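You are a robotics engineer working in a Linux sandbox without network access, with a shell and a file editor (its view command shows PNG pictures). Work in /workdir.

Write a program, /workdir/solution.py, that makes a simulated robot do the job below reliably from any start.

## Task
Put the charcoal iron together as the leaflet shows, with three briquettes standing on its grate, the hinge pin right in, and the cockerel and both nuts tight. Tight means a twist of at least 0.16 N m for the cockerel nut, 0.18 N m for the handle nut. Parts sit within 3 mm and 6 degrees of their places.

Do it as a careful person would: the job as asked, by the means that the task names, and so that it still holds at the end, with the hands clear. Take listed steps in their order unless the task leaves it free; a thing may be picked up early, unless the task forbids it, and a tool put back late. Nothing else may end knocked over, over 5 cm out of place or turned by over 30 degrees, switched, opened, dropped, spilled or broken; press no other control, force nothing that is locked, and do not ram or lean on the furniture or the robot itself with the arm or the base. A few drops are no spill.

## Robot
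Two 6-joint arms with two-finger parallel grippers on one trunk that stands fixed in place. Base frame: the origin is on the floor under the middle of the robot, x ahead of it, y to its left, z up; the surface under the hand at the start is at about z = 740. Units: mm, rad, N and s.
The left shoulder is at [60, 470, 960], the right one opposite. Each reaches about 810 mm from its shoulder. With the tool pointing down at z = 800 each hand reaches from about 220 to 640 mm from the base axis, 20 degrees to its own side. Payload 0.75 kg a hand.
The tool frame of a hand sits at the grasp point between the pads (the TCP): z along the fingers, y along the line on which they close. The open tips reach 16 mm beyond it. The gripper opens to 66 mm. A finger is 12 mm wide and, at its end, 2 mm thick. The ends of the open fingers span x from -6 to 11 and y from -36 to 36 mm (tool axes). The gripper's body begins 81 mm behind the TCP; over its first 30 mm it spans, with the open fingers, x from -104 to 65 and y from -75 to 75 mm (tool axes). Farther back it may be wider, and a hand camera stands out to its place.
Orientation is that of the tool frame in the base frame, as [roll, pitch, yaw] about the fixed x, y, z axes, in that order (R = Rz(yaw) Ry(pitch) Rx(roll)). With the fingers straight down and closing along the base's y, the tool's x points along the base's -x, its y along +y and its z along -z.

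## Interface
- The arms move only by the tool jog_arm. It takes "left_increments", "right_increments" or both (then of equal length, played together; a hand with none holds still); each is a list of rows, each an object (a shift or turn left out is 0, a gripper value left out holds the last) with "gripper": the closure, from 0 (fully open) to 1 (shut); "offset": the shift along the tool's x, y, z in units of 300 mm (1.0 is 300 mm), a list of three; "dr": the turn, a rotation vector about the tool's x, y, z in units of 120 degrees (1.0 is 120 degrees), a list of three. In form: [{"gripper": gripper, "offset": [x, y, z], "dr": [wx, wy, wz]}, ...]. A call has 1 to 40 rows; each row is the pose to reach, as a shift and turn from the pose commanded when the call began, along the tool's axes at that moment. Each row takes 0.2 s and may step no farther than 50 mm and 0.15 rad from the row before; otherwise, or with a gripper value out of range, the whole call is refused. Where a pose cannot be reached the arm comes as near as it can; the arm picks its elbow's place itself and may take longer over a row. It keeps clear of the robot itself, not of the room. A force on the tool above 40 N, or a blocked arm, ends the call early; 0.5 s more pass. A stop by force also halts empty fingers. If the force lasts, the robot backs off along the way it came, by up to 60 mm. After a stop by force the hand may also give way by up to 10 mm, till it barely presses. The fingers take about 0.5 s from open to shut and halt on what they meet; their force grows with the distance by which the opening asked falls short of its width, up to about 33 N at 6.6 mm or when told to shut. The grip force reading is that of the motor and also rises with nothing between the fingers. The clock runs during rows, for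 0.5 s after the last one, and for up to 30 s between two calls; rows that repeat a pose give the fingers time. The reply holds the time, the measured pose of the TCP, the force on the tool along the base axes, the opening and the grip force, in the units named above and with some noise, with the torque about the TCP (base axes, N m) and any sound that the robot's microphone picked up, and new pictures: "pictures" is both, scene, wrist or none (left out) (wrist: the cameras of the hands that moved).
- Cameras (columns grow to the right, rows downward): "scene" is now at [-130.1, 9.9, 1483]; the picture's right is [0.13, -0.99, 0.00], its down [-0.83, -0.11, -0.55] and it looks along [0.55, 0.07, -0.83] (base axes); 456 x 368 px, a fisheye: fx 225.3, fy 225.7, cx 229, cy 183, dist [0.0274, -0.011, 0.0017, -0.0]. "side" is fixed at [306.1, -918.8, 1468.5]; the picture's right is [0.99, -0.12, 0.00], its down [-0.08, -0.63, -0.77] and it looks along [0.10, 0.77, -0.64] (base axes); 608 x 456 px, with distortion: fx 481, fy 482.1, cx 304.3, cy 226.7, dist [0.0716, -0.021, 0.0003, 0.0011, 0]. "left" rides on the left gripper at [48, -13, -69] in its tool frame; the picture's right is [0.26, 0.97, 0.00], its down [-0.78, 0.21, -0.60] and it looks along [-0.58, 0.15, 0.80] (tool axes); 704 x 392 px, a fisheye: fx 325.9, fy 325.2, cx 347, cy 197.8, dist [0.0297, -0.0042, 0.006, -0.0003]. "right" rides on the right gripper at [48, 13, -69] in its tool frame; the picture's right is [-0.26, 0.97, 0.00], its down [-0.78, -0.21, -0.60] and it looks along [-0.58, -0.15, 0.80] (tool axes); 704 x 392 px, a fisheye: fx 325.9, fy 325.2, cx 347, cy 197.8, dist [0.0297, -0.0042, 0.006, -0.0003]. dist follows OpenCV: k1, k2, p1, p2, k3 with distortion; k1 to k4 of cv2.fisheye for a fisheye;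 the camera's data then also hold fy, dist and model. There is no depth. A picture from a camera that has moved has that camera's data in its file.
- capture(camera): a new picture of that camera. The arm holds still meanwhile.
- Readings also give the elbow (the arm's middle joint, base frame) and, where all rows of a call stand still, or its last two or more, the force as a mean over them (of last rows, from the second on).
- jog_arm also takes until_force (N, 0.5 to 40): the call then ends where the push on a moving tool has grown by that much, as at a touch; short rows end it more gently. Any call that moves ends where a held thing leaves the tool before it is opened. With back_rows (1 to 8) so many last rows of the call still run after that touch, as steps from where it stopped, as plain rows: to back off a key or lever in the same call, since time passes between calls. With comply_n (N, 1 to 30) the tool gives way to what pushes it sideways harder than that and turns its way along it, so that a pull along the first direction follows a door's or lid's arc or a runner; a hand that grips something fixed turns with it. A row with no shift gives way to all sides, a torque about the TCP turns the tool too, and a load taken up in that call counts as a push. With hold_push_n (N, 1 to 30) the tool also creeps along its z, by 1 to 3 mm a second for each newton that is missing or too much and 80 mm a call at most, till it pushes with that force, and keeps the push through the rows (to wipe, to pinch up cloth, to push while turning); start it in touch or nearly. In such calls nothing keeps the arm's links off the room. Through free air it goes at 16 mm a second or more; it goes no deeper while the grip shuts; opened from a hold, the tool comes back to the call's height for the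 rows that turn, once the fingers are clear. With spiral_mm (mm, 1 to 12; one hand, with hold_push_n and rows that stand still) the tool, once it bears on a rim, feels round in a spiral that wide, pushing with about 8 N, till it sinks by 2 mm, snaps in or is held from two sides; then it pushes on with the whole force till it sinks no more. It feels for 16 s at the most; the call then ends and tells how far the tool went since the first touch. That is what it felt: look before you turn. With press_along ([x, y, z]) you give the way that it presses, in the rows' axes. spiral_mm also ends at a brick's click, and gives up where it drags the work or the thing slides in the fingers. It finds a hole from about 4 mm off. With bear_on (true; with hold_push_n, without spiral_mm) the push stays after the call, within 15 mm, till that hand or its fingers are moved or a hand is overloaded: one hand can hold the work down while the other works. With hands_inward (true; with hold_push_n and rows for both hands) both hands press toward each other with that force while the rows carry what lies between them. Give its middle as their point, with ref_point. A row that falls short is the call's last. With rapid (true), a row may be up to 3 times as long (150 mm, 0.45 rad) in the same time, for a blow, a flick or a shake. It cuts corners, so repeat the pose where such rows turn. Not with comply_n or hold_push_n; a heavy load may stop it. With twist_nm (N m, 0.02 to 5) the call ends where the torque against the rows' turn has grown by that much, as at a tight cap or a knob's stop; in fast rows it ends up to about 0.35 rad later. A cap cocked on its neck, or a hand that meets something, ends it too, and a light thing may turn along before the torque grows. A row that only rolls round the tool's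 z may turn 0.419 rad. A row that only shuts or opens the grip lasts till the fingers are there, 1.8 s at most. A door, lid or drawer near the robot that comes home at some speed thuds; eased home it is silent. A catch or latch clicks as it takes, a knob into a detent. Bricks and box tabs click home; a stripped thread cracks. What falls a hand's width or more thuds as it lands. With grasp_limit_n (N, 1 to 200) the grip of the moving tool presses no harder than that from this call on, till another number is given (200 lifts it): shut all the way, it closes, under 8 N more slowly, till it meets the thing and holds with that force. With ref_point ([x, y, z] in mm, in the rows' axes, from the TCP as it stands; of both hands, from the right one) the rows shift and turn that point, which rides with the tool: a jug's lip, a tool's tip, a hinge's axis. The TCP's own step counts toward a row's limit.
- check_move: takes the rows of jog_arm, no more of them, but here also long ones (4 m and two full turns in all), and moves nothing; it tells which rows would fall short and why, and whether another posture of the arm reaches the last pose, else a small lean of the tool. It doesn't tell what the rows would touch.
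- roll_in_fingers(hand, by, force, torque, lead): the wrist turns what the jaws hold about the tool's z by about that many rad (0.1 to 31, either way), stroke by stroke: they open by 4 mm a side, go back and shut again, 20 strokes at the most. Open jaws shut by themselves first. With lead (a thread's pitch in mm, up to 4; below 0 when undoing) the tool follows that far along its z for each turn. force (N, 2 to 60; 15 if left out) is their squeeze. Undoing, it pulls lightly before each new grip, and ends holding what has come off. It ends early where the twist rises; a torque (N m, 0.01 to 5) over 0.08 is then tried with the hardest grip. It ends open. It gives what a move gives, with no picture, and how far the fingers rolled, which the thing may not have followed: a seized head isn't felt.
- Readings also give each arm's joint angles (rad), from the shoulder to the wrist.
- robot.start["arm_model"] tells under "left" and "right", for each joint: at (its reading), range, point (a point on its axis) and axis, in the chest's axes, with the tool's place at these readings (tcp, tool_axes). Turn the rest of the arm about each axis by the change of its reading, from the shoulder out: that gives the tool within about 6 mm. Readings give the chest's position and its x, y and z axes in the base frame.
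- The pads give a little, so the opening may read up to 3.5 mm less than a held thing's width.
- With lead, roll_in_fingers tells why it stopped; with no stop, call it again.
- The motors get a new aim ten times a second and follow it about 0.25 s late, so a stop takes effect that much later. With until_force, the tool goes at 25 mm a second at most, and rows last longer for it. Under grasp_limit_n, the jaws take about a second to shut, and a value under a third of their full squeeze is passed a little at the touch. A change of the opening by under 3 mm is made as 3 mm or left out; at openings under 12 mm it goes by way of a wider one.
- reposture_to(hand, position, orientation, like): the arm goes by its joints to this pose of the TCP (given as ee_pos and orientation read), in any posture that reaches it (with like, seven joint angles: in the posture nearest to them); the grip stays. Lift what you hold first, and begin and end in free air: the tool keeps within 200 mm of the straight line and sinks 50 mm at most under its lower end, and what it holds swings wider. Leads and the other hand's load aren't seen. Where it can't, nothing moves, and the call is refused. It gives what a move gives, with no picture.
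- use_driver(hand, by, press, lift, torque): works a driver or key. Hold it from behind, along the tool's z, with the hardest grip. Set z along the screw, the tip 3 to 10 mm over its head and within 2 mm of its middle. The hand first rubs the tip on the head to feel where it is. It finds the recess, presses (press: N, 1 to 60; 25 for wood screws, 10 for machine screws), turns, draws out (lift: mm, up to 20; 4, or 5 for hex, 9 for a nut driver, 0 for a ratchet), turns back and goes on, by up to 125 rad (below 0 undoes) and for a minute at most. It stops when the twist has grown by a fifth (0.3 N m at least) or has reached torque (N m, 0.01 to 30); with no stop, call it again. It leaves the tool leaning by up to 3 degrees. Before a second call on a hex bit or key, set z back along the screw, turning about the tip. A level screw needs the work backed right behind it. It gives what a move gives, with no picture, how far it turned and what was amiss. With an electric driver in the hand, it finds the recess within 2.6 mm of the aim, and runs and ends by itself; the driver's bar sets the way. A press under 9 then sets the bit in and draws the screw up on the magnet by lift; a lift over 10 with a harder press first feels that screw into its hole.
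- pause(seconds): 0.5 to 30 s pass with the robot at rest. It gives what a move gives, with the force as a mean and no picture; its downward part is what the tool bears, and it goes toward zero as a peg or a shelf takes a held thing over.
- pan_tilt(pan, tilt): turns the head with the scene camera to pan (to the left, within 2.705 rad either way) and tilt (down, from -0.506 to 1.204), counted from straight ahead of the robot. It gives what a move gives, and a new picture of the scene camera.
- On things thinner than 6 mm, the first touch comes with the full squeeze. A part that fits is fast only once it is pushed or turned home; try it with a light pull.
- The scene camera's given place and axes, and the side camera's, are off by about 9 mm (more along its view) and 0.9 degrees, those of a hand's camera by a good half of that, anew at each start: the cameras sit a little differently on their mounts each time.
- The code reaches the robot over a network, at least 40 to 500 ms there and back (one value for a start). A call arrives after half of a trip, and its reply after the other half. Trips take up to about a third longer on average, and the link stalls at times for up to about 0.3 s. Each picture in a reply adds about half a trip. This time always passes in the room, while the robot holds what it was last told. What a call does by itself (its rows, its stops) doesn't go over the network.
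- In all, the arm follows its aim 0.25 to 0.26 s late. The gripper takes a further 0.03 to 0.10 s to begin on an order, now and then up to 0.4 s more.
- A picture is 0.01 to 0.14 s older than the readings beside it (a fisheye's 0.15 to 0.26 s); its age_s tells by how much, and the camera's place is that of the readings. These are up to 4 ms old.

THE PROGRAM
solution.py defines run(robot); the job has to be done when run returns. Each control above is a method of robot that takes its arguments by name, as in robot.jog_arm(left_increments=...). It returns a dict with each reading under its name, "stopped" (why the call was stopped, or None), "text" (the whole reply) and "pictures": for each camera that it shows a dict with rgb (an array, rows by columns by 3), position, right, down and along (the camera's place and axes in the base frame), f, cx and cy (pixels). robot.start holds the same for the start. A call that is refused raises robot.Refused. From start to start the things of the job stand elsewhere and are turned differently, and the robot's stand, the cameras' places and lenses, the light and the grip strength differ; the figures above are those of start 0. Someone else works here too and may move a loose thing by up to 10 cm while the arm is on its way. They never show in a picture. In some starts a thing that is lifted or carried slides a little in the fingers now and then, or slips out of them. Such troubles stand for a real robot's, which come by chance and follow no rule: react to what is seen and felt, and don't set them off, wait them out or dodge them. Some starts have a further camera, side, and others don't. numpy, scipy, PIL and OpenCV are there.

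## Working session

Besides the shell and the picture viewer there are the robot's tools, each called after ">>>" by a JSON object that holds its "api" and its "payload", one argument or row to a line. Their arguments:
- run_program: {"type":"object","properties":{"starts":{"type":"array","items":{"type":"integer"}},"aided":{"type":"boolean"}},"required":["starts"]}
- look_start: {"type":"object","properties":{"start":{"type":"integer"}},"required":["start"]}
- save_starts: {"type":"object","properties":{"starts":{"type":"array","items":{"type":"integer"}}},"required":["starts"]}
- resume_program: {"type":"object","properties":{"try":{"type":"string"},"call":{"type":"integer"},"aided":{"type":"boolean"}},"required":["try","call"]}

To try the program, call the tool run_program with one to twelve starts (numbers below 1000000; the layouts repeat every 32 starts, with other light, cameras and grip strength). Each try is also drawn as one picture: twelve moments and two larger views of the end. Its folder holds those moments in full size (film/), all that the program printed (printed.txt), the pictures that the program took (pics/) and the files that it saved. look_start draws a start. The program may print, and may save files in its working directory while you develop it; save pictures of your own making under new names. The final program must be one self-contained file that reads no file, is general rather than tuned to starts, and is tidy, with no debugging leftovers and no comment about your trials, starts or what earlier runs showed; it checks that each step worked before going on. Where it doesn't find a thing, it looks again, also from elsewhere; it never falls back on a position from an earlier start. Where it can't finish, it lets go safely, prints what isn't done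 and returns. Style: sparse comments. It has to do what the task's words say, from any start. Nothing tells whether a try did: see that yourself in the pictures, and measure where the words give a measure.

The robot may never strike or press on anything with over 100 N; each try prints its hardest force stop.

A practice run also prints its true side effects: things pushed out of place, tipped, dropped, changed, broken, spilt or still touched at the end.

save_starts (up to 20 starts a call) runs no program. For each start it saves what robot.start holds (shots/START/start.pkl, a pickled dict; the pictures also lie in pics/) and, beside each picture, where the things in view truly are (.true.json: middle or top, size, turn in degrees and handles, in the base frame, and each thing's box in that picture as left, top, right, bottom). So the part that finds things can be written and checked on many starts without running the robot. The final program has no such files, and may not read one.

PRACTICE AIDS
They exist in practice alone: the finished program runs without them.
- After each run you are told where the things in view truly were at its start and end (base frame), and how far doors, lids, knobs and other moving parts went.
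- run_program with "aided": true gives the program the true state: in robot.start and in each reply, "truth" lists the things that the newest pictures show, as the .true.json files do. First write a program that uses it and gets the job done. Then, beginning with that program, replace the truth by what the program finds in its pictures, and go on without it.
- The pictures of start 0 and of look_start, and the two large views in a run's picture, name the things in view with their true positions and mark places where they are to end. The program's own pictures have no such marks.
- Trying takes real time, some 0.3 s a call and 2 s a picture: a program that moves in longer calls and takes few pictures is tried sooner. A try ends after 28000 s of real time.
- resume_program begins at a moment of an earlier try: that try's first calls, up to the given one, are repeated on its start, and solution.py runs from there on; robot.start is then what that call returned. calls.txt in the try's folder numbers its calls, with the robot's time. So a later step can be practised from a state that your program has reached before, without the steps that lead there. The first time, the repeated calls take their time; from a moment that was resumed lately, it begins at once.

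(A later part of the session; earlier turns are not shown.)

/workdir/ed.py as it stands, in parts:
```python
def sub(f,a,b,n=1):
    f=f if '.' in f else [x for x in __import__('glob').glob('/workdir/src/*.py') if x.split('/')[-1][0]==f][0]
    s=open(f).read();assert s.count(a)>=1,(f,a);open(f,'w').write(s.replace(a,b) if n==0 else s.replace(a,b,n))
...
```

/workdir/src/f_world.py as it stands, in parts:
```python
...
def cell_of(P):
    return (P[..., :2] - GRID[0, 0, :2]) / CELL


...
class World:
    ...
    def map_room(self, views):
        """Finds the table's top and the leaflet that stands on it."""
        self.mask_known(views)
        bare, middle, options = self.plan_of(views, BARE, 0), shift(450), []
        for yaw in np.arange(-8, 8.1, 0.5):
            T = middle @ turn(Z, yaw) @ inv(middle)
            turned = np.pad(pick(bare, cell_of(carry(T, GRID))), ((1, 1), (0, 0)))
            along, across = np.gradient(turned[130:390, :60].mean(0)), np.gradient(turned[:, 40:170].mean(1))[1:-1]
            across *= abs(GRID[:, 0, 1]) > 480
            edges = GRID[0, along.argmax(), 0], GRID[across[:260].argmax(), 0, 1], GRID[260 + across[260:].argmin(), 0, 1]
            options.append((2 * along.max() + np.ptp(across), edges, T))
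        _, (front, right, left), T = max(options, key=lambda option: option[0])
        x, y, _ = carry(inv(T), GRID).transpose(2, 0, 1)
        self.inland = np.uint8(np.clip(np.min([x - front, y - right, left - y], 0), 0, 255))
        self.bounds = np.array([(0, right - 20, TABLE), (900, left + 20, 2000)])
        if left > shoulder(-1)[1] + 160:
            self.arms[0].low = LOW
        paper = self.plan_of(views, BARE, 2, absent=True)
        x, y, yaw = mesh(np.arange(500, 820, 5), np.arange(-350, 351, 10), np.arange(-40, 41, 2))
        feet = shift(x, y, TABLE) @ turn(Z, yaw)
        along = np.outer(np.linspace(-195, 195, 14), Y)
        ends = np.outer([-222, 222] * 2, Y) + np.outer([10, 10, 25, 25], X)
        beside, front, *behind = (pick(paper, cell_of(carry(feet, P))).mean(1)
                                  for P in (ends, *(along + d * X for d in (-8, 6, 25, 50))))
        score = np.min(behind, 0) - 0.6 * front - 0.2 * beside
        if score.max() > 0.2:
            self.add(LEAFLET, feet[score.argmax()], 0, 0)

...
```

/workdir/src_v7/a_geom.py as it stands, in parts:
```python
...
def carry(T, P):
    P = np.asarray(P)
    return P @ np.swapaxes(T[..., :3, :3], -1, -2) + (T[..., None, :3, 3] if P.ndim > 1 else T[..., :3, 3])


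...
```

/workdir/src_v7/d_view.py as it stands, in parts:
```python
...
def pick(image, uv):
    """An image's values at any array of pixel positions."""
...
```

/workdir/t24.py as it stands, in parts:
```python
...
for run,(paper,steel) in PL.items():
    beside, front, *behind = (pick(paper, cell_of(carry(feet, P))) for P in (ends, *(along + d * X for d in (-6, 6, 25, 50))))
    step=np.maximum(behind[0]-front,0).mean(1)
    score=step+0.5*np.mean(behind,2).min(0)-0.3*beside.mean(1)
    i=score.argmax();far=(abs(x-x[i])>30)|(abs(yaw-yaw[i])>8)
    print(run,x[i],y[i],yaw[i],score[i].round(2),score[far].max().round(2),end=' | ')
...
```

```bash
cd /workdir && python3 - <<'E'
from ed import *
sub('f','''        beside, front, *behind = (pick(paper, cell_of(carry(feet, P))).mean(1)
                                  for P in (ends, *(along + d * X for d in (-8, 6, 25, 50))))
        score = np.min(behind, 0) - 0.6 * front - 0.2 * beside
        if score.max() > 0.2:
''','''        beside, front, *behind = (pick(paper, cell_of(carry(feet, P))) for P in (ends, *(along + d * X for d in (-6, 6, 25, 50))))
        score = np.maximum(behind[0] - front, 0).mean(1) + 0.5 * np.mean(behind, 2).min(0) - 0.3 * beside.mean(1)
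        if score.max() > 0.5:
''')
E
cat src/a_geom.py src/b_shape.py src/c_parts.py
```

```text
"""Assembles the charcoal iron with two arms, guided by the cameras on the hands.

The parts' edges are fitted in the pictures, and one Kalman filter follows the parts' poses together with
the errors of the arms' joints and camera mounts. Lengths are in mm, poses are 4 x 4 matrices.
"""
import copy
from collections import Counter
from contextlib import suppress
from functools import lru_cache
from itertools import islice, product
from types import SimpleNamespace

import cv2
import numpy as np
from scipy.ndimage import minimum_filter, uniform_filter
from scipy.spatial import ConvexHull
from scipy.spatial.transform import Rotation

DEG = np.pi / 180
X, Y, Z = np.eye(3)
TABLE = 740.0
norm = np.linalg.norm


class Trouble(Exception):
    """A step did not work."""


# Geometry

def unit(v):
    return v / (norm(v, axis=-1, keepdims=True) + 1e-12)


def frame(p=(0, 0, 0), R=None):
    T = np.zeros(np.shape(p)[:-1] + (4, 4)) + np.eye(4)
    T[..., :3, 3] = p
    if R is not None:
        T[..., :3, :3] = R
    return T


def shift(x=0.0, y=0.0, z=0.0):
    return frame(np.stack(np.broadcast_arrays(x, y, z), -1))


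def skew(v):
    return np.array([[0, -v[2], v[1]], [v[2], 0, -v[0]], [-v[1], v[0], 0]])


def turn(axis, degrees):
    a = np.asarray(degrees)[..., None, None] * DEG
    K = skew(axis)
    return frame(np.zeros(a.shape[:-2] + (3,)), np.eye(3) + np.sin(a) * K + (1 - np.cos(a)) * (K @ K))


def twist(v):
    return frame(v[..., :3], Rotation.from_rotvec(v[..., 3:]).as_matrix())


def untwist(T):
    return np.concatenate([T[..., :3, 3], Rotation.from_matrix(T[..., :3, :3]).as_rotvec()], -1)


def inv(T):
    R = np.swapaxes(T[..., :3, :3], -1, -2)
    return frame(-(R @ T[..., :3, 3:])[..., 0], R)


def carry(T, P):
    P = np.asarray(P)
    return P @ np.swapaxes(T[..., :3, :3], -1, -2) + (T[..., None, :3, 3] if P.ndim > 1 else T[..., :3, 3])


def adjoint(T):
    R = T[:3, :3]
    return np.block([[R, skew(T[:3, 3]) @ R], [np.zeros((3, 3)), R]])


def heading(v):
    return np.arctan2(v[..., 1], v[..., 0]) / DEG


def wrap(degrees):
    return (degrees + 180) % 360 - 180


def angle(a, b):
    return np.arccos(np.clip((unit(a) * unit(b)).sum(-1), -1, 1)) / DEG


def blend(A, B, t):
    return A @ twist(untwist(inv(A) @ B) * np.asarray(t)[..., None])


def spread(mm, degrees):
    return np.diag(np.r_[np.broadcast_to(mm, 3), np.broadcast_to(degrees, 3) * DEG] ** 2)


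def mesh(*ranges):
    return [a.ravel() for a in np.meshgrid(*ranges, indexing="ij")]


# Shapes

class Piece:
    """A stack of outlines (counter-clockwise about the stacking direction) joined by facets."""

    def __init__(self, rings, tone, solid=True, drawn=True):
        r = np.array(rings, float)
        nxt = np.roll(r, -1, 1)
        side = unit(np.cross(nxt[1:] - r[:-1], r[1:] - nxt[:-1]))
        cap = unit(np.cross(r - r[:, :1], nxt - r[:, :1]).sum(1))
        faces = np.concatenate([np.broadcast_to(-cap[0], side[:1].shape), side,
                                np.broadcast_to(cap[-1], side[:1].shape)])
        around = np.stack([r, nxt, faces[:-1], faces[1:]], 2).reshape(-1, 4, 3)
        along = np.stack([r[:-1], r[1:], np.roll(side, 1, 1), side], 2).reshape(-1, 4, 3)
        self.edges = np.concatenate([around, along])
        if callable(drawn):
            self.edges = self.edges[drawn(self.edges[:, :2].mean(1))]
        elif not drawn:
            self.edges = self.edges[:0]
        self.sharp = (self.edges[:, 2] * self.edges[:, 3]).sum(1) < 0.78
        self.points = r.reshape(-1, 3) if solid else None
        self.tone = tone

    def moved(self, T):
        self.edges = np.concatenate([carry(T, self.edges[:, :2]), self.edges[:, 2:] @ T[:3, :3].T], 1)
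        if self.points is not None:
            self.points = carry(T, self.points)
        return self


def prism(outline, z0, z1, tone, **options):
    return Piece([[(x, y, z) for x, y in outline] for z in (z0, z1)], tone, **options)


def box(xs, ys, zs, tone, **options):
    (a, b), (c, d) = sorted(xs), sorted(ys)
    return prism([(a, c), (b, c), (b, d), (a, d)], *zs, tone, **options)


def circle(radius, n=20, x=0.0, y=0.0):
    a = np.arange(n) * 2 * np.pi / n
    return np.c_[x + radius * np.cos(a), y + radius * np.sin(a)]


def lathe(profile, tone, n=20, x=0.0, y=0.0, **options):
    return Piece([np.c_[circle(r, n, x, y), np.full(n, z)] for r, z in profile], tone, **options)


def mark(outline, z, tone, closed=True):
    """A line on a face that looks along +z, such as a hole's rim."""
    piece = prism(outline, z - 1, z, tone, solid=False)
    n = len(outline)
    piece.edges = piece.edges[n:2 * n - (not closed)]
    piece.edges[:, 2] = Z
    piece.sharp = np.ones(len(piece.edges), bool)
    return piece


class Shape:
    def __init__(self, pieces):
        self.pieces = pieces
        self.edges = np.concatenate([p.edges for p in pieces])
        self.sharp = np.concatenate([p.sharp for p in pieces])
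        self.tone = np.concatenate([np.full(len(p.edges), p.tone) for p in pieces])
        self.hulls = [ConvexHull(p.points) for p in pieces if p.points is not None]
        planes = [np.unique(h.equations.round(4), axis=0) for h in self.hulls]
        self.planes = np.concatenate(planes).astype(np.float32)
        self.first = np.cumsum([0] + [len(p) for p in planes[:-1]])
        self.corners = np.concatenate([h.points[h.vertices] for h in self.hulls])
        self.centre = (self.corners.min(0) + self.corners.max(0)) / 2
        self.half = np.ptp(self.corners, axis=0) / 2
        self.radius = norm(self.corners - self.centre, axis=1).max()

    @lru_cache(None)
    def skin(self, pitch):
        """Points all over the surface, about pitch apart."""
        points = [self.corners]
        for hull in self.hulls:
            for a, b, c in hull.points[hull.simplices]:
                n = int(1.5 * max(norm(b - a), norm(c - b), norm(a - c)) / pitch) + 1
                i, j = np.tril_indices(n + 1)
                points.append(a + np.outer(i / n, b - a) + np.outer(j / n, c - b))
        points = np.concatenate(points)
        points = points[self.depth(points) > -0.5]
        points = points[np.argsort(-norm(points - self.centre, axis=1))]
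        return points[np.unique(np.round(points / pitch), axis=0, return_index=True)[1]]

    def depth(self, P):
        """Roughly the distance of points from the shape, negative inside."""
        d = np.float32(P) @ self.planes[:, :3].T + self.planes[:, 3]
        return np.maximum.reduceat(d, self.first, axis=1).min(1)

    def distance(self, P, within=24):
        """The least distance of each set of points from the shape, a lower bound where it is large."""
        d = (abs(P - self.centre) - self.half).max(-1)
        near = d < within
        if near.any():
            d[near] = np.maximum(d[near], self.depth(P[near]))
        return d.min(-1)

    def hides(self, eye, P, grow=-0.25, reach=1.0):
        """Whether the shape lies between the eye and each point."""
        ray = P - eye
        t = np.clip(ray @ (self.centre - eye) / (ray * ray).sum(1), 0, reach)
        near = norm(eye + ray * t[:, None] - self.centre, axis=1) < self.radius + max(grow, 0)
        out = np.zeros(len(P), bool)
        if near.any():
            rate = np.float32(ray[near]) @ self.planes[:, :3].T
            rate[rate == 0] = 1e-9
            t = np.float32(grow - self.planes[:, :3] @ eye - self.planes[:, 3]) / rate
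            enter = np.maximum.reduceat(np.where(rate < 0, t, 0), self.first, axis=1)
            leave = np.minimum.reduceat(np.where(rate > 0, t, reach), self.first, axis=1)
            out[near] = (np.maximum(enter, 0) < np.minimum(leave, reach)).any(1)
        return out

    def seen_edges(self, eye, pitch):
        """Points on the edges that show from the eye, about pitch (rad) apart."""
        a, b, n1, n2 = self.edges.transpose(1, 0, 2)
        sight = eye - (a + b) / 2
        f1, f2 = (n1 * sight).sum(1) > 0, (n2 * sight).sum(1) > 0
        use = np.flatnonzero((f1 != f2) | (self.sharp & f1))
        seen = norm(np.cross(b - a, unit(sight)), axis=1) / norm(sight, axis=1)
        ends = np.cumsum(seen[use]) / pitch
        at = np.arange(0.5, ends[-1], 1.0) if len(use) else np.zeros(0)
        k = np.searchsorted(ends, at)
        e = use[k]
        t = 1 - (ends[k] - at) * pitch / seen[e]
        P = a[e] + (b - a)[e] * t[:, None]
        out = unit(np.cross((b - a)[e], P - eye))
        out *= np.where((out * (n1 + n2)[e]).sum(1) < 0, -1, 1)[:, None]
        keep = ~self.hides(eye, P)
        beyond = P + out * norm(P - eye, axis=1)[:, None] * 0.005
        rim = (f1 != f2)[e] & ~self.hides(eye, beyond, 0, 9)
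        return SimpleNamespace(P=P[keep], out=out[keep], rim=rim[keep], tone=self.tone[e][keep])


# The parts. The iron's frame has its origin under the rear wall, x toward the nose and z up.

IRON, STEEL, BRASS, RED, WOOD, BARE, BORE = range(7)
STATIONS = np.array([0, 24.8, 63.7, 104.2, 134.7, 164.7, 195.3, 220])
WIDTHS = np.array([43.8, 49.8, 53.7, 52.8, 47.7, 36.7, 19.3, 1.3])
SOLE, FLOOR, RIM, WALL, DECK, LID = 7.8, 11.8, 78.2, 4.0, 166.7, 2.8
BAYS = np.array([29.7, 77.6, 125.4])
HINGE_X, HINGE_Z, LUG = -12.9, 86.5, 41.7
FRONT_STUD, FRONT_TOP = 189.0, 92.4
STUDS, STUD_TOP = (30.0, 140.0), 102.3
SHORT, LONG = 20.0, 38.0
BIRD = np.array([
    (3.2, 14.8), (4.4, 20.4), (16.2, 29.6), (14.6, 37.2), (18.9, 36.2), (14.9, 44.9), (19.6, 43.0), (17.2, 49.0),
    (11.1, 51.2), (5.6, 45.5), (3.6, 36.7), (-1.4, 33.6), (-7.0, 37.5), (-9.1, 44.1), (-10.0, 52.9), (-15.2, 53.8),
    (-19.1, 51.8), (-18.4, 48.0), (-22.4, 45.6), (-17.7, 44.1), (-17.6, 40.9), (-15.7, 39.1), (-15.8, 30.5),
    (-12.3, 23.3), (-5.7, 18.9), (-4.7, 13.9)])
BOTH = (-1, 1)


def half_width(x):
    return np.interp(x, STATIONS, WIDTHS)


def mirrored(x, w):
    return np.r_[np.c_[x, -np.array(w)], np.c_[x, w][::-1]]


def wall_piece(a, b, side, z, **options):
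    u, v = half_width([a, b])
    outline = np.array([(a, u - WALL), (b, v - WALL), (b, v), (a, u)]) * [1, side]
    return prism(outline[::side], z, RIM, IRON, **options)


def body_shape():
    def top(middle):
        return middle[:, 2] > RIM - 1

    outline = mirrored(STATIONS, WIDTHS)
    nose = np.r_[DECK, STATIONS[6:]]
    pieces = [prism(outline, SOLE, RIM - 5, IRON, solid=False, drawn=lambda middle: middle[:, 2] < RIM - 12),
              prism(outline, 0, SOLE, STEEL, drawn=False),
              prism(mirrored(nose, half_width(nose)), SOLE, RIM, IRON, drawn=top),
              box((0, WALL), (-WIDTHS[0], WIDTHS[0]), (SOLE, RIM), IRON, drawn=top),
              lathe([(2.8, RIM), (2.8, FRONT_TOP)], STEEL, 12, FRONT_STUD),
              box((-7.2, 0), (-17, 17), (9.5, 16.5), IRON),
              mark(circle(11, 16, 34.5), 0, IRON).moved(turn(Y, -90))]
    notches = 21 + 20.96 * np.arange(7)
    for s in BOTH:
        pieces += [box((-21.6, 0), (s * 34.2, s * LUG), (65, 95), IRON),
                   box((-7.2, 0), (s * 17, s * 26), (9.5, 46.4), IRON)]
        pieces += [mark(circle(3.65, 12, HINGE_X, s * HINGE_Z), y, IRON).moved(turn(X, 90 * s)) for y in (-34.2, LUG)]
        pieces += [wall_piece(a, b, s, SOLE, drawn=False) for a, b in zip(STATIONS, np.r_[STATIONS[1:5], DECK])]
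        pieces += [wall_piece(a, b, s, RIM - 5, solid=False, drawn=top)
                   for a, b in zip(np.r_[WALL, notches + 6], np.r_[notches - 6, DECK])]
    return Shape(pieces)


def lid_shape():
    return Shape([prism(mirrored(STATIONS, WIDTHS), 0, LID, IRON),
                  box((-21, 0), (-32.8, 32.8), (0, 15.5), IRON),
                  box((65.8, 107.7), (-8.9, 8.9), (LID, 16.5), IRON, drawn=False),
                  mark(circle(4.4, 12, FRONT_STUD + 0.3), LID, IRON),
                  *(lathe([(2.8, LID), (2.8, STUD_TOP)], STEEL, 12, x) for x in STUDS),
                  *(mark(circle(3.5, 12, -13.1, s * 7.8), 32.8, IRON).moved(turn(X, 90 * s)) for s in BOTH)])


def grate_shape():
    outline = mirrored([0.7, 19.1, 58.4, 99, 129.7, 160], [39, 44.1, 48.2, 47.3, 42.1, 29.6])
    slots = np.add.outer(BAYS, [-11.9, 0, 11.9]).ravel()
    return Shape([prism(outline, 5.9, 9.5, IRON), prism(outline * [0.9, 0.8] + [8, 0], 0, 5.9, IRON, drawn=False),
                  *(box((x - 1.8, x + 1.8), (-12.6, 12.6), (9.5, top), IRON)
                    for x, top in ((5.2, 15.3), (53.4, 56), (101.7, 56), (149.9, 15.3))),
                  *(box((3.5, 151.5), (s * 22.1, s * 23.8), (9.5, 13.3), IRON) for s in BOTH),
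                  *(mark(mirrored([x - 2.6, x + 2.6], [19.3, 19.3]), 9.5, IRON) for x in slots)])


def briquette_shape():
    return Shape([lathe([(19, 0), (19, 44)], IRON, 6), mark(circle(4.5, 12), 44, IRON)])


def shutter_shape():
    return Shape([prism(mirrored([0, 2.6, 46], [18.2, 20.8, 20.8]), 0, 2.6, BRASS),
                  box((34.3, 45.6), (-8.8, 8.8), (2.6, 12.5), BRASS)])


def pin_shape():
    return Shape([lathe([(6, 0), (8, 2), (8, 16)], BRASS), lathe([(2.45, 16), (2.45, 99), (1.2, 104)], STEEL, 12)])


def cockerel_shape():
    lobes = [0, 1, 24, 25], [1, 2, 11, 22, 23, 24], [2, 3, 5, 7, 8, 9, 10, 11], [11, 12, 13, 21, 22], \
        [13, 14, 15, 16, 17, 19, 21]
    bird = [prism(BIRD, -3.5, 3.5, BRASS, solid=False)] + [prism(BIRD[i], -3.5, 3.5, BRASS, drawn=False) for i in lobes]
    return Shape([*(piece.moved(turn(X, 90)) for piece in bird),
                  lathe([(12.5, 0), (12.5, 4.4), (10.8, 9.5), (6.8, 14.9)], BRASS),
                  mark(circle(4), 0, BRASS).moved(turn(X, 180))])


def sleeve_shape(length):
    return Shape([lathe([(8.1, 0), (8.1, length)], STEEL), mark(circle(3.45), length, STEEL),
                  mark(circle(3.45), 0, STEEL).moved(turn(X, 180))])


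def shield_shape():
    a = np.linspace(0, np.pi / 2, 6)
    corner = np.c_[55.7 + 18.3 * np.cos(a), 8.7 + 18.3 * np.sin(a)]
    half = np.r_[corner, corner[::-1] * [-1, 1]]
    return Shape([prism(np.r_[half, -half], 0, 2, BRASS), *(mark(circle(3.6, 12, s * 55), 2, BRASS) for s in BOTH)])


def handle_shape():
    grip = lathe([(11.6 - 2.2 * u * u, 39.5 * u) for u in np.linspace(-1, 1, 7)], RED)
    return Shape([grip.moved(shift(z=11.5) @ turn(Y, 90)),
                  *(box((s * 39.5, s * 72), (-11.5, 11.5), (0, 23), RED) for s in BOTH),
                  *(mark(circle(4.4, 12, s * 55.4), 23, RED) for s in BOTH)])


def nut_shape():
    return Shape([lathe([(7.7, 0), (7.7, 5.8)], BRASS), lathe([(12.95, 5.8), (12.95, 13.4), (11.95, 14.8)], BRASS),
                  mark(circle(3), 14.8, BRASS)])


def board_shape():
    return Shape([box((-80, 80), (-125, 125), (0, 8), WOOD), box((15.5, 73.5), (10.2, 30.2), (8, 23.7), WOOD),
                  box((65.8, 76.6), (-79, -61.2), (8, 16.1), WOOD),
                  *(lathe([(2.7, 8), (2.7, 17.3)], WOOD, 8, -55, y) for y in range(-100, 101, 50))])


def stand_shape():
    return Shape([box((-50, 50), (-35, 35), (0, 6), WOOD), *(box((s * 26, s * 34), (-35, 35), (6, 18), WOOD) for s in BOTH)])


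def leaflet_shape():
    side = [(0, 0), (200, 0), (129, 265), (122, 268), (-3, 3)]
    return Shape([prism(side, -207, 207, STEEL, drawn=False).moved(turn(X, 90))])


@lru_cache(None)
def finger_shape(gap):
    side = np.array([(8.4, 16), (19.7, -39.5), (26.8, -46.7), (28.8, -52.9), (28.4, -59.6), (26.8, -65.4),
                     (24, -81), (-26, -81), (-20.6, -39.5), (-1.5, 16)])
    inner = gap / 2 + 0.09 * (16 - side[:, 1])
    outer = gap / 2 + np.where(side[:, 1] > 0, 1.9, 25.3 + 0.32 * (-39.5 - side[:, 1]))
    pieces = []
    for s in BOTH:
        rings = np.array([np.c_[side[:, 0], s * y, side[:, 1]] for y in (inner, outer)])[::s]
        pieces += [Piece(rings, IRON, solid=False, drawn=lambda middle: middle[:, 2] > -64),
                   Piece(rings[:, [0, 1, 8, 9]], IRON, drawn=False), Piece(rings[:, 1:9], IRON, drawn=False)]
    return Shape(pieces)


@lru_cache(None)
def palm_shape(side):
    bracket = prism([(-106, -150), (-26, -160), (-26, -81), (-50, -81), (-106, -92)], -24, 24, IRON).moved(turn(X, 90))
    return Shape([box((-26, 26), (-76, 76), (-125, -81), IRON), box((-35, 35), (-35, 35), (-215, -125), IRON), bracket,
                  box((36, 64), (0, side * 26), (-92, -60), IRON)])


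def hand_shape(gap, side, elbow):
    """A hand with its forearm, which leads to the elbow."""
    wrist = np.array([0, 0, -200.0])
    along = unit(elbow - wrist)
    across = unit(np.cross(along, Y))
    forearm = lathe([(45, -45), (45, 300)], IRON, 8).moved(frame(wrist, np.c_[across, np.cross(along, across), along]))
    return Shape([*finger_shape(gap).pieces, *palm_shape(side).pieces, forearm])


PLATFORM = Shape([box((-400, 182), (-640, 640), (TABLE, 835), IRON),
                  *(lathe([(80, 835), (80, 1000)], IRON, 12, 60, s * 470) for s in BOTH)])
```

```bash
cd /workdir && cat src/d_view.py src/e_arm.py
```

```text
# Pictures

def camera_pose(picture):
    axes = np.array([picture["right"], picture["down"], picture["along"]]).T
    return frame(picture["position"], Rotation.from_matrix(axes).as_matrix())


def soft(x):
    return 1 / (1 + np.exp(-np.clip(x, -30, 30)))


def pick(image, uv):
    """An image's values at any array of pixel positions."""
    flat = np.float32(uv).reshape(-1, 2)
    n = len(flat)
    flat = np.concatenate([flat, np.zeros((-n % 256 + 256, 2), np.float32)]).reshape(-1, 256, 2)
    out = cv2.remap(image, flat, None, cv2.INTER_LINEAR, borderMode=cv2.BORDER_REPLICATE)
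    return out.reshape(-1, *image.shape[2:])[:n].reshape(uv.shape[:-1] + image.shape[2:]) / np.float32(255)


def backdrop(image, mask, default):
    """The smooth level of an image where the mask is set, spread over the rest."""
    pair = cv2.resize(np.float32(np.dstack([image * mask, mask])), None, fx=0.125, fy=0.125, interpolation=cv2.INTER_AREA)
    pair = cv2.GaussianBlur(pair, (0, 0), 3) + 0.1 * cv2.GaussianBlur(pair, (0, 0), 10)
    return cv2.resize((pair[..., 0] + 0.002 * default) / (pair[..., 1] + 0.002), image.shape[::-1])


class View:
    """A fisheye picture, with maps of its edges and of how much each pixel looks like each material."""

    def __init__(self, picture, tint=None):
        self.f = np.array([picture["f"], picture["fy"]])
        self.c = np.array([picture["cx"], picture["cy"]])
        self.k = np.array(picture["dist"])
        self.rgb = picture["rgb"]
        self.size = np.array(self.rgb.shape[1::-1])
        pixels = np.dstack(np.indices(self.rgb.shape[:2])[::-1])
        self.free = np.uint8(255) * (norm((pixels - self.c) / self.f, axis=2) < 1.04)
        self.coarse = self.rays(pixels[1::4, 1::4] + 0.5).reshape(-1, 3)

        rgb = cv2.GaussianBlur(np.float32(self.rgb), (0, 0), 0.85) + 4
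        self.slope = [np.int16(cv2.Sobel(rgb, cv2.CV_32F, *d, ksize=1) * 127.5) for d in ((1, 0), (0, 1))]
        light = rgb.mean(2)
        u, v = np.log(rgb[..., 0] / rgb[..., 1]), np.log(rgb[..., 1] / rgb[..., 2])
        if tint is None:
            table = (light > 110) & (u > -0.03) & (u < 0.2) & (v > 0.13) & (v < 0.36)
            tint = (np.median(u[table]), np.median(v[table])) if table.sum() > 500 else (0.1, 0.22)
        self.tint = tint
        u, v = u - tint[0], v - tint[1]
        table = (light > 80) & (abs(u) < 0.06) & (abs(v + 0.02) < 0.08)
        light = light / (np.median(light[table]) if table.sum() > 500 else 180)
        table &= light > 0.7
        u, v = u - backdrop(u, table, 0), v - backdrop(v, table, 0)
        wood = soft((u - 0.11) / 0.025) * soft((0.2 - v + u) / 0.05) * soft((v - u + 0.16) / 0.04)
        light = light / backdrop(light, table | ((wood > 0.5) & (light > 0.6)), 1)
        lit = soft((light - 0.16) / 0.03)
        brass, red = soft((v - u - 0.2) / 0.05), soft((u - 0.38 - 0.3 * np.maximum(v - 0.3, 0)) / 0.05)
        self.light = np.uint8(255 * np.minimum(light, 1))
        self.like = np.uint8(255 * np.array([
            soft((0.66 - light) / 0.05) * soft((0.17 - v) / 0.04) * soft((0.2 - u) / 0.04) * soft((u + 0.2) / 0.03),
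            np.maximum(soft((-0.07 - v) / 0.018), soft((0.72 - light) / 0.04) * (1 - brass) * (1 - red)),
            brass * lit, red * lit, wood * soft((light - 0.33) / 0.05),
            soft((0.08 - abs(u)) / 0.015) * soft((0.09 - abs(v - 0.02)) / 0.015) * soft((light - 0.5) / 0.05),
            soft((0.62 - light / cv2.morphologyEx(light, cv2.MORPH_CLOSE, np.ones((9, 9)))) / 0.06)]))

    def project(self, P):
        r = np.hypot(P[..., 0], P[..., 1]) + 1e-9
        a = np.minimum(np.arctan2(r, P[..., 2]), 1.7)
        s, k = a * a, self.k
        bent = a * (1 + s * (k[0] + s * (k[1] + s * (k[2] + s * k[3]))))
        return self.c + self.f * P[..., :2] * (bent / r)[..., None]

    def rays(self, uv):
        m = (np.asarray(uv, float) - self.c) / self.f
        bent = norm(m, axis=-1) + 1e-9
        a, k = bent, self.k
        for _ in range(6):
            s = a * a
            a = bent / (1 + s * (k[0] + s * (k[1] + s * (k[2] + s * k[3]))))
        return np.concatenate([m * (np.sin(a) / bent)[..., None], np.cos(a)[..., None]], -1)

    def shows(self, uv, border=4):
        inside = ((uv > border) & (uv < self.size - 1 - border)).all(-1)
        return inside & (pick(self.free, uv) > 0.9)

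    def edges_of(self, shape, T, others=(), pitch=4.0):
        """The visible edge points of a shape at T; T and the other things are in the camera's frame."""
        e = shape.seen_edges(inv(T)[:3, 3], pitch / self.f[0])
        Q = carry(T, e.P)
        keep = self.shows(self.project(Q))
        for other, where in others:
            back = inv(where)
            keep[keep] = ~other.hides(back[:3, 3], carry(back, Q[keep]), 0.3, 0.985)
        e.share = np.full(len(keep), (keep & e.rim).sum() / (e.rim.sum() + 1e-9))
        return SimpleNamespace(**{k: v[keep] for k, v in vars(e).items()})

    def lay(self, e, T):
        """Pixels and outward normals of edge points, and how a shift of a point moves it along that normal."""
        Q = carry(T, e.P)
        uv = self.project(Q)
        J = np.stack([self.project(Q + 0.01 * a) - uv for a in (X, Y, Z)], -1) / 0.01 @ T[:3, :3]
        run = np.einsum("nij,nj->ni", J, np.cross(e.out, unit(Q) @ T[:3, :3]))
        n = unit(run[:, ::-1] * [1, -1])
        n *= np.sign(np.einsum("ni,nij,nj->n", n, J, e.out))[:, None]
        return uv, n, np.einsum("ni,nij->nj", n, J)

    def nearest_edges(self, e, uv, n, reach):
        """For each point, how far along its normal the likeliest edge lies, and how clear that edge is."""
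        steps = np.arange(-np.ceil(reach) - 1, np.ceil(reach) + 1.1, 0.5)
        line = uv[:, None] + n[:, None] * steps[:, None]
        band = line[:, :, None] + (n[:, ::-1] * [1, -1])[:, None, None] * np.array([-1.5, 0, 1.5])[:, None]
        gx, gy = (pick(s, band).mean(2) for s in self.slope)
        nx, ny = n[:, 0, None, None], n[:, 1, None, None]
        across = gx * nx + gy * ny
        g, askew = norm(across, axis=2), norm(gx * ny - gy * nx, axis=2)
        like = np.zeros((2, *g.shape))
        for tone in np.unique(e.tone):
            i = e.tone == tone
            like[:, i] = pick(self.like[tone], np.array([line[i] + n[i, None] * d for d in (-2.5, 2.5)]))
        inner = 0.08 + 0.92 * np.minimum(*like)
        outer = (0.1 + 0.9 * like[0]) * (1 - 0.6 * like[1])
        outer = np.where((e.tone == STEEL)[:, None], np.maximum(outer, 0.45), outer)
        clear = np.where(e.rim[:, None], outer, np.maximum(0.6 * inner, 0.25 * (e.tone == STEEL)[:, None]))
        clear = clear * g * g / (g * g + 8 + 50 * pick(self.light, line) + 3 * askew * askew) * (pick(self.free, line) > 0.9)
        clear[:, 1:-1] *= (g[:, 1:-1] >= g[:, :-2]) & (g[:, 1:-1] > g[:, 2:])
        best = 1 + np.argmax((clear * (g + 1) ** 0.3 * np.exp(-(steps / reach) ** 2))[:, 1:-1], axis=1)
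        i = np.arange(len(uv))
        a, b, c = g[i, best - 1], g[i, best], g[i, best + 1]
        return steps[best] + 0.25 * np.clip((a - c) / (a - 2 * b + c - 1e-6), -1, 1), clear[i, best]

    def covered(self, shapes, grow):
        """The pixels that shapes, posed in the camera's frame and grown by some mm, cover."""
        mask = np.zeros(len(self.coarse), bool)
        for shape, T in shapes:
            back = inv(T)
            mask |= shape.hides(back[:3, 3], carry(back, 2000 * self.coarse), grow)
        mask = np.float32(mask).reshape(self.size[1] // 4, -1)
        return cv2.resize(mask, tuple(self.size), interpolation=cv2.INTER_LINEAR) > 0.2

    def fit(self, shape, T, prior, cov, others, reaches, pitch):
        """Slides a shape from T onto the picture's edges; cov is the doubt of the prior, in the shape's frame."""
        stiff = np.linalg.inv(cov)
        for step, reach in enumerate(reaches):
            if step % 2 == 0:
                e = self.edges_of(shape, T, others, pitch)
                if e.rim.sum() < 4:
                    return SimpleNamespace(T=T, score=0.0, count=0.0, share=0.0, doubt=0.0)
            uv, n, G = self.lay(e, T)
            d, clear = self.nearest_edges(e, uv, n, reach)
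            J = np.c_[G, np.cross(e.P, G)]
            off, x = untwist(inv(prior) @ T), np.zeros(6)
            for _ in range(4):
                r = d - J @ x
                w = clear / (1 + (r / (0.45 * reach)) ** 2) ** 2 / (0.5 + 0.35 * reach) ** 2
                info = J.T @ (J * w[:, None])
                x = np.linalg.solve(info + stiff, J.T @ (w * d) - stiff @ off)
            T = T @ twist(x)
        off = untwist(inv(prior) @ T)
        hit = np.minimum(clear * 1.6, 1) * np.exp(-0.5 * (r / 0.9) ** 2)
        weight = np.where(e.rim, 1, 0.3)
        noise = np.linalg.inv(info + 1e-3 * stiff)
        return SimpleNamespace(T=T, score=hit @ weight / weight.sum(), count=weight.sum() * pitch, share=e.share[0],
                               doubt=off @ stiff @ off, error=noise @ (info + stiff) @ off, noise=noise)

    def seek(self, shape, T, cov, others=(), pitch=None):
        """The best fit of a shape that is expected at T, searched for as widely as its covariance asks."""
        size = shape.radius * self.f[0] / norm(carry(T, shape.centre))
        pitch = pitch or np.clip(size / 18, 2, 6)
        e = self.edges_of(shape, T, others, 2 * pitch)
        if e.rim.sum() < 3:
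            return SimpleNamespace(T=T, score=0.0, count=0.0, share=0.0, doubt=0.0)
        G = self.lay(e, T)[2]
        J = np.c_[G, np.cross(e.P, G)]
        reach = 2.5 * np.sqrt(np.percentile((J @ cov * J).sum(1), 80))
        starts = [T]
        if reach > max(6, min(size / 5, 12)):
            starts += [U for _, U in self.scan(shape, T, min(reach, 90), 2)]
        first = np.clip(reach, 3, np.clip(size / 5, 4, 16))
        reaches = np.geomspace(first, 1.6, 4 if first < 5 else 6 if first < 9 else 10)
        fits = [self.fit(shape, U, T, cov, others, reaches, pitch) for U in starts]
        return max(fits, key=lambda f: f.score * f.count / (f.count + size) - 0.004 * f.doubt)

    def scan(self, shape, T, reach, keep):
        """The best places of a shape's outline within reach (pixels) of T, as (score, pose)."""
        size = shape.radius * self.f[0] / norm(carry(T, shape.centre))
        e = shape.seen_edges(inv(T)[:3, 3], np.clip(size / 10, 2.5, 30) / self.f[0])
        if e.rim.sum() < 8:
            return []
        uv, n, _ = self.lay(e, T)
        gap = np.clip(size / 14, 2, 5)
        steps = np.arange(-(reach // gap), reach // gap + 1) * gap
        moves = np.stack(np.meshgrid(steps, steps), -1)
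        score = np.zeros(moves.shape[:2])
        for tone in np.unique(e.tone[e.rim]):
            i = e.rim & (e.tone == tone)
            at = moves[:, :, None] + uv[i]
            within, beyond = (pick(self.like[tone], at + n[i] * d * gap) for d in (-1, 1))
            score += np.where(self.shows(at, 0), within * (1 - 0.75 * beyond), 0.3).sum(2)
        score /= e.rim.sum()
        peaks = np.argwhere(score >= cv2.dilate(score, np.ones((5, 5))))
        peaks = sorted(peaks, key=lambda p: -score[tuple(p)])[:keep]
        middle = uv.mean(0)
        found = []
        for p in peaks:
            a, b = self.rays(middle), self.rays(middle + moves[tuple(p)])
            found.append((score[tuple(p)], turn(unit(np.cross(a, b)), angle(a, b)) @ T))
        return found


# The arms. Their six joints are the waist, shoulder, elbow, forearm roll, wrist pitch and wrist roll.

LOW = np.array([-1.9, -1.815, 0.035, -3.054, 0.15, -3.054])
HIGH = np.array([1.9, 1.2217, 3.1067, 3.054, 2.199, 3.054])
# With these limits the left elbow stays under the shelf on the wall
STOOPED = np.r_[LOW[0], 0.04, LOW[2:]]
PARKED = np.array([0.1, 0.14, 1.35, 0, 1.95, 0])
UPPER_ARM, CRANK, FOREARM, HAND = np.hypot(300, 59.55), np.arctan2(59.55, 300), 300.0, 199.8
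OPEN = 66.0
DOWN = turn(Y, 180)
PAD = shift(3.4, 0, 10)
DRAG = np.array([0.08, 0.2, 0.18, 0.1, 0.13, 0.14]) * DEG


def shoulder(side):
    return np.array([60.0, -470.0 * side, 960.0])


def forward(side, q):
    a = np.moveaxis(np.asarray(q), -1, 0) / DEG
    return (frame(shoulder(side)) @ turn(Z, side * a[0]) @ turn(Y, a[1]) @ shift(59.55, 0, 300) @ turn(Y, a[2] - 90)
            @ shift(FOREARM) @ turn(X, side * a[3]) @ turn(Y, a[4]) @ turn(X, side * a[5]) @ shift(HAND) @ turn(Y, 90))


def span(weight):
    """How far the wrist may go from the shoulder. Farther out, a load makes the joints' friction read as a blow."""
    return UPPER_ARM + FOREARM - 6 - 150 * weight ** 2


def inverse(side, T, weight=0.0):
    """The joints for tool poses, and how far (rad) they are from a limit, negative beyond it."""
    w = T[..., :3, 3] - T[..., :3, 2] * HAND - shoulder(side)
    waist, r = np.arctan2(w[..., 1], w[..., 0]), np.hypot(w[..., 0], w[..., 1])
    spare = span(weight) - norm(w, axis=-1)
    d = np.clip(norm(w, axis=-1), 30, UPPER_ARM + FOREARM - 3)
    rise = np.arctan2(r, w[..., 2])
    upper = rise - np.arccos((UPPER_ARM ** 2 + d * d - FOREARM ** 2) / (2 * UPPER_ARM * d))
    pitch = np.arctan2(UPPER_ARM * np.cos(upper) - d * np.cos(rise), d * np.sin(rise) - UPPER_ARM * np.sin(upper))
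    M = turn(Y, -pitch / DEG) @ turn(Z, -waist / DEG) @ T @ turn(Y, -90)
    q = np.stack([side * waist, upper - CRANK, pitch + np.pi / 2 - upper + CRANK,
                  side * np.arctan2(M[..., 1, 0], -M[..., 2, 0]), np.arccos(np.clip(M[..., 0, 0], -1, 1)),
                  side * np.arctan2(M[..., 0, 1], M[..., 0, 2])], -1)
    return q, np.minimum(np.minimum(q - LOW, HIGH - q).min(-1), spare / 100)


def forearm(side, T):
    """Points along the forearm's axis for tool poses."""
    q = inverse(side, T)[0] / DEG
    elbow = carry(frame(shoulder(side)) @ turn(Z, side * q[:, 0]) @ turn(Y, q[:, 1]), [59.55, 0, 300])
    return np.linspace(carry(T, -HAND * Z), elbow, 20, axis=1)


def drawn_in(side, T, weight):
    """Tool poses, shifted level toward the shoulder as far as it takes to keep the arm well bent."""
    w = T[..., :3, 3] - T[..., :3, 2] * HAND - shoulder(side)
    excess = norm(w[..., :2], axis=-1) - np.sqrt(np.maximum((span(weight) - 12) ** 2 - w[..., 2] ** 2, 1))
    return frame(-np.maximum(excess, 0)[..., None] * unit(w * [1, 1, 0])) @ T


def attitude(yaw=0.0, lean=0.0, toward=0.0):
    """A tool that points down, turned by yaw and then leant so that its fingers point toward a heading."""
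    return turn(Z, toward) @ turn(Y, -np.asarray(lean)) @ turn(Z, np.asarray(yaw) - toward) @ DOWN


def eased(n):
    t = np.arange(1, n + 1) / n
    return t - 0.4 * np.sin(2 * np.pi * t) / (2 * np.pi)


class Arm:
    """One arm. Its joints truly stand at the readings plus the offsets, which the filter finds."""

    def __init__(self, robot, name, slot):
        self.robot, self.name, self.side = robot, name, 1 if name == "right" else -1
        self.slot, self.mount_slot = slice(slot, slot + 6), slice(slot + 6, slot + 12)
        self.low = LOW if name == "right" else STOOPED
        self.offsets, self.sense, self.drag = np.zeros(6), np.zeros(6), DRAG.copy()
        self.doubt = np.diag(np.r_[np.zeros(6), 0.3 * DRAG] ** 2)
        self.held, self.width, self.opening, self.halted = None, 0.0, OPEN, False
        self.unlearn()
        self.take(robot.start)
        self.lose_step()
        self.read_at_picture = self.read
        self.mount = inv(self.reading) @ camera_pose(robot.start["pictures"][name])

    def take(self, reply):
        def value(key):
            return np.array(reply[f"{self.name}_{key}"])

        self.reply = reply
        self.reading = frame(value("ee_pos"), Rotation.from_euler("xyz", value("orientation")).as_matrix())
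        self.read = inverse(self.side, self.reading)[0]
        self.gap, self.force = float(value("finger_gap")), value("wrist_force")
        return reply

    @property
    def joints(self):
        return self.read + self.offsets

    @property
    def pose(self):
        return forward(self.side, self.joints)

    @property
    def elbow(self):
        return np.array(self.reply[self.name + "_elbow"])

    @property
    def weight(self):
        return self.held.kind.weight if self.held else 0.0

    @property
    def emptied(self):
        """Whether the fingers have lost what they held."""
        return bool(self.held) and self.gap < min(self.width - 3, 3)

    @property
    def wrist(self):
        """The roll that the tool was last sent to, in degrees."""
        return self.side * self.goal[5] / DEG

    @property
    def goal(self):
        """The joints that the arm was last sent to."""
        return self.target + self.offsets

    def jacobian(self, q):
        return untwist(inv(forward(self.side, q)) @ forward(self.side, q + 1e-5 * np.eye(6))).T / 1e-5

    def solve(self, T, weight=0.0):
        q, slack = inverse(self.side, T, weight)
        return q, np.minimum(slack, np.minimum(q - self.offsets - self.low, HIGH - q + self.offsets).min(-1))

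    def lags(self, q):
        """How far the soft joints come to rest from their aims: by weight and, either way, by friction."""
        reach = norm((carry(forward(self.side, q), -110 * Z) - shoulder(self.side))[..., :2], axis=-1)
        elbow = UPPER_ARM * np.sin(q[..., 1] + CRANK)
        own = np.stack([reach + 0.8 * elbow, reach - elbow], -1) @ np.eye(6)[1:3] * DEG / 600
        load = np.stack([reach, reach - elbow], -1) @ np.eye(6)[1:3] * self.weight * DEG / 400
        return self.sag + own + load, self.drag + abs(own + 0.3 * load) * [0, 0.5, 0.25, 0, 0, 0]

    def play(self, path, opening=None, rest=0, pictures="none", **options):
        """Runs through a path of joints, aiming past them by their lag, and lets the arm rest for some rows."""
        aims, place, targets = [self.aim], self.read, np.asarray(path) - self.offsets
        self.sense = np.zeros(6)
        for self.target, sag, drag in zip(targets, *self.lags(targets)):
            moving = abs(self.target - place) > 0.04 * DEG
            self.sense = np.where(moving, np.sign(self.target - place), self.sense)
            place = np.where(moving, self.target, place)
            aim = np.where(self.sense != 0, self.target - sag + self.sense * drag, aims[-1])
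            aim = np.clip(aim, LOW - 0.05 * np.eye(6)[4], HIGH)
            move = untwist(inv(forward(self.side, aims[-1])) @ forward(self.side, aim))
            aims += list(np.linspace(aims[-1], aim, int(max(norm(move[:3]) / 46, norm(move[3:]) / 0.112)) + 2)[1:])
        while len(aims) > 1:
            T, self.aim, aims = forward(self.side, aims[:23]), aims[:23][-1], aims[22:]
            last = len(aims) < 2
            self.send(inv(T[0]) @ T[1:], opening, rest * last, pictures=pictures if last else "none", **options)
            if self.halted:
                break

    def send(self, moves, opening=None, rest=0, **options):
        rows = [{"offset": (s[:3] / 300).tolist(), "dr": (s[3:] / (120 * DEG)).tolist()} for s in untwist(moves)]
        rows += rows[-1:] * rest
        if opening is not None:
            self.opening = opening
            rows = [dict(row, gripper=1 - opening / OPEN) for row in rows]
        reply = self.take(self.robot.jog_arm(**{self.name + "_increments": rows}, **options))
        self.halted = bool(reply["stopped"]) or "out of reach" in reply["text"]
        if self.halted or {"hold_push_n", "comply_n"} & set(options):
            self.lose_step()
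        return reply

    def lose_step(self):
        """A call that ends early or gives way leaves the commanded pose known only roughly."""
        self.target, self.aim, self.in_step = self.read, self.read - self.lags(self.read)[0], False

    def regain_step(self):
        if self.in_step:
            return
        self.aim = np.clip(self.read - self.lags(self.read)[0], LOW + 0.02, HIGH - 0.02)
        T = forward(self.side, self.aim)
        self.take(self.robot.reposture_to(
            hand=self.name, position=T[:3, 3].tolist(), like=np.insert(self.aim, 2, 0).tolist(),
            orientation=Rotation.from_matrix(T[:3, :3]).as_euler("xyz").tolist()))
        self.target, self.in_step = self.read, True

    def unlearn(self):
        """The sag changes with the posture and the load."""
        self.sag = np.zeros(6)
        self.doubt[:6] = self.doubt[:, :6] = 0
        self.doubt[:6, :6] = np.diag((np.array([0.1, 0.3, 0.35, 0.2, 0.3, 0.2]) * DEG) ** 2)

    def between(self, a, b, step, straight=False):
        """Joints on the way from a to b, near enough to one another to be rows."""
        T = forward(self.side, a + np.outer(np.linspace(0, 1, 11), b - a))
        moves = untwist(inv(T[:-1]) @ T[1:])
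        t = eased(int(14 * max(norm(moves[:, :3], axis=1).max() / step, norm(moves[:, 3:], axis=1).max() / 0.105)) + 1)
        if straight and abs(b - a).max() < 1:
            return inverse(self.side, blend(T[0], T[-1], t))[0]
        return a + np.outer(t, b - a)

    def glide(self, T, step=12, opening=None, rest=2, **options):
        """Moves the tool in a straight line."""
        start = forward(self.side, self.goal)
        move = untwist(inv(start) @ T)
        n = int(max(norm(move[:3]) / step, norm(move[3:]) / 0.08)) + 1
        self.play(self.solve(blend(start, T, np.arange(1, n + 1) / n))[0], opening, rest, **options)

    def roll(self, degrees, pace=23, rest=2, **options):
        """Turns the last joint alone, by so many degrees a row."""
        n = int(abs(degrees) / pace) + 1
        change = self.side * degrees * DEG * np.eye(6)[5]
        self.aim, self.target = self.aim + change, self.target + change
        self.send(turn(Z, degrees * np.arange(1, n + 1) / n), rest=rest, **options)

    def miss(self, point=PAD):
        """How far a point of the tool is from where it was sent, in the robot's axes."""
        return (forward(self.side, self.goal) @ point - self.pose @ point)[:3, 3]

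    def tune(self):
        """Learns the joints' sag and drag from where the last move, a free one, has ended."""
        moved = self.sense != 0
        J = self.jacobian(self.joints)
        back = np.linalg.inv(J)
        noise = back @ spread(0.3, 0.08) @ back.T + np.eye(6) * (0.04 * DEG) ** 2
        H = np.c_[np.eye(6), -np.diag(self.sense)][moved]
        self.doubt[:6, :6] += 0.3 * noise + np.diag((np.array([0, 0.03, 0.03, 0, 0, 0]) * DEG) ** 2)
        gain = np.linalg.solve(H @ self.doubt @ H.T + noise[moved][:, moved], H @ self.doubt).T
        change = gain @ (self.read - self.target)[moved]
        self.sag, self.drag = self.sag + change[:6], np.maximum(self.drag + change[6:], 0)
        self.doubt -= gain @ H @ self.doubt
        self.sense = np.zeros(6)

    def grip(self, opening, **options):
        """Moves the fingers alone."""
        self.opening = opening
        return self.take(self.robot.jog_arm(**{self.name + "_increments": [{"gripper": 1 - opening / OPEN}]}, **options))
```

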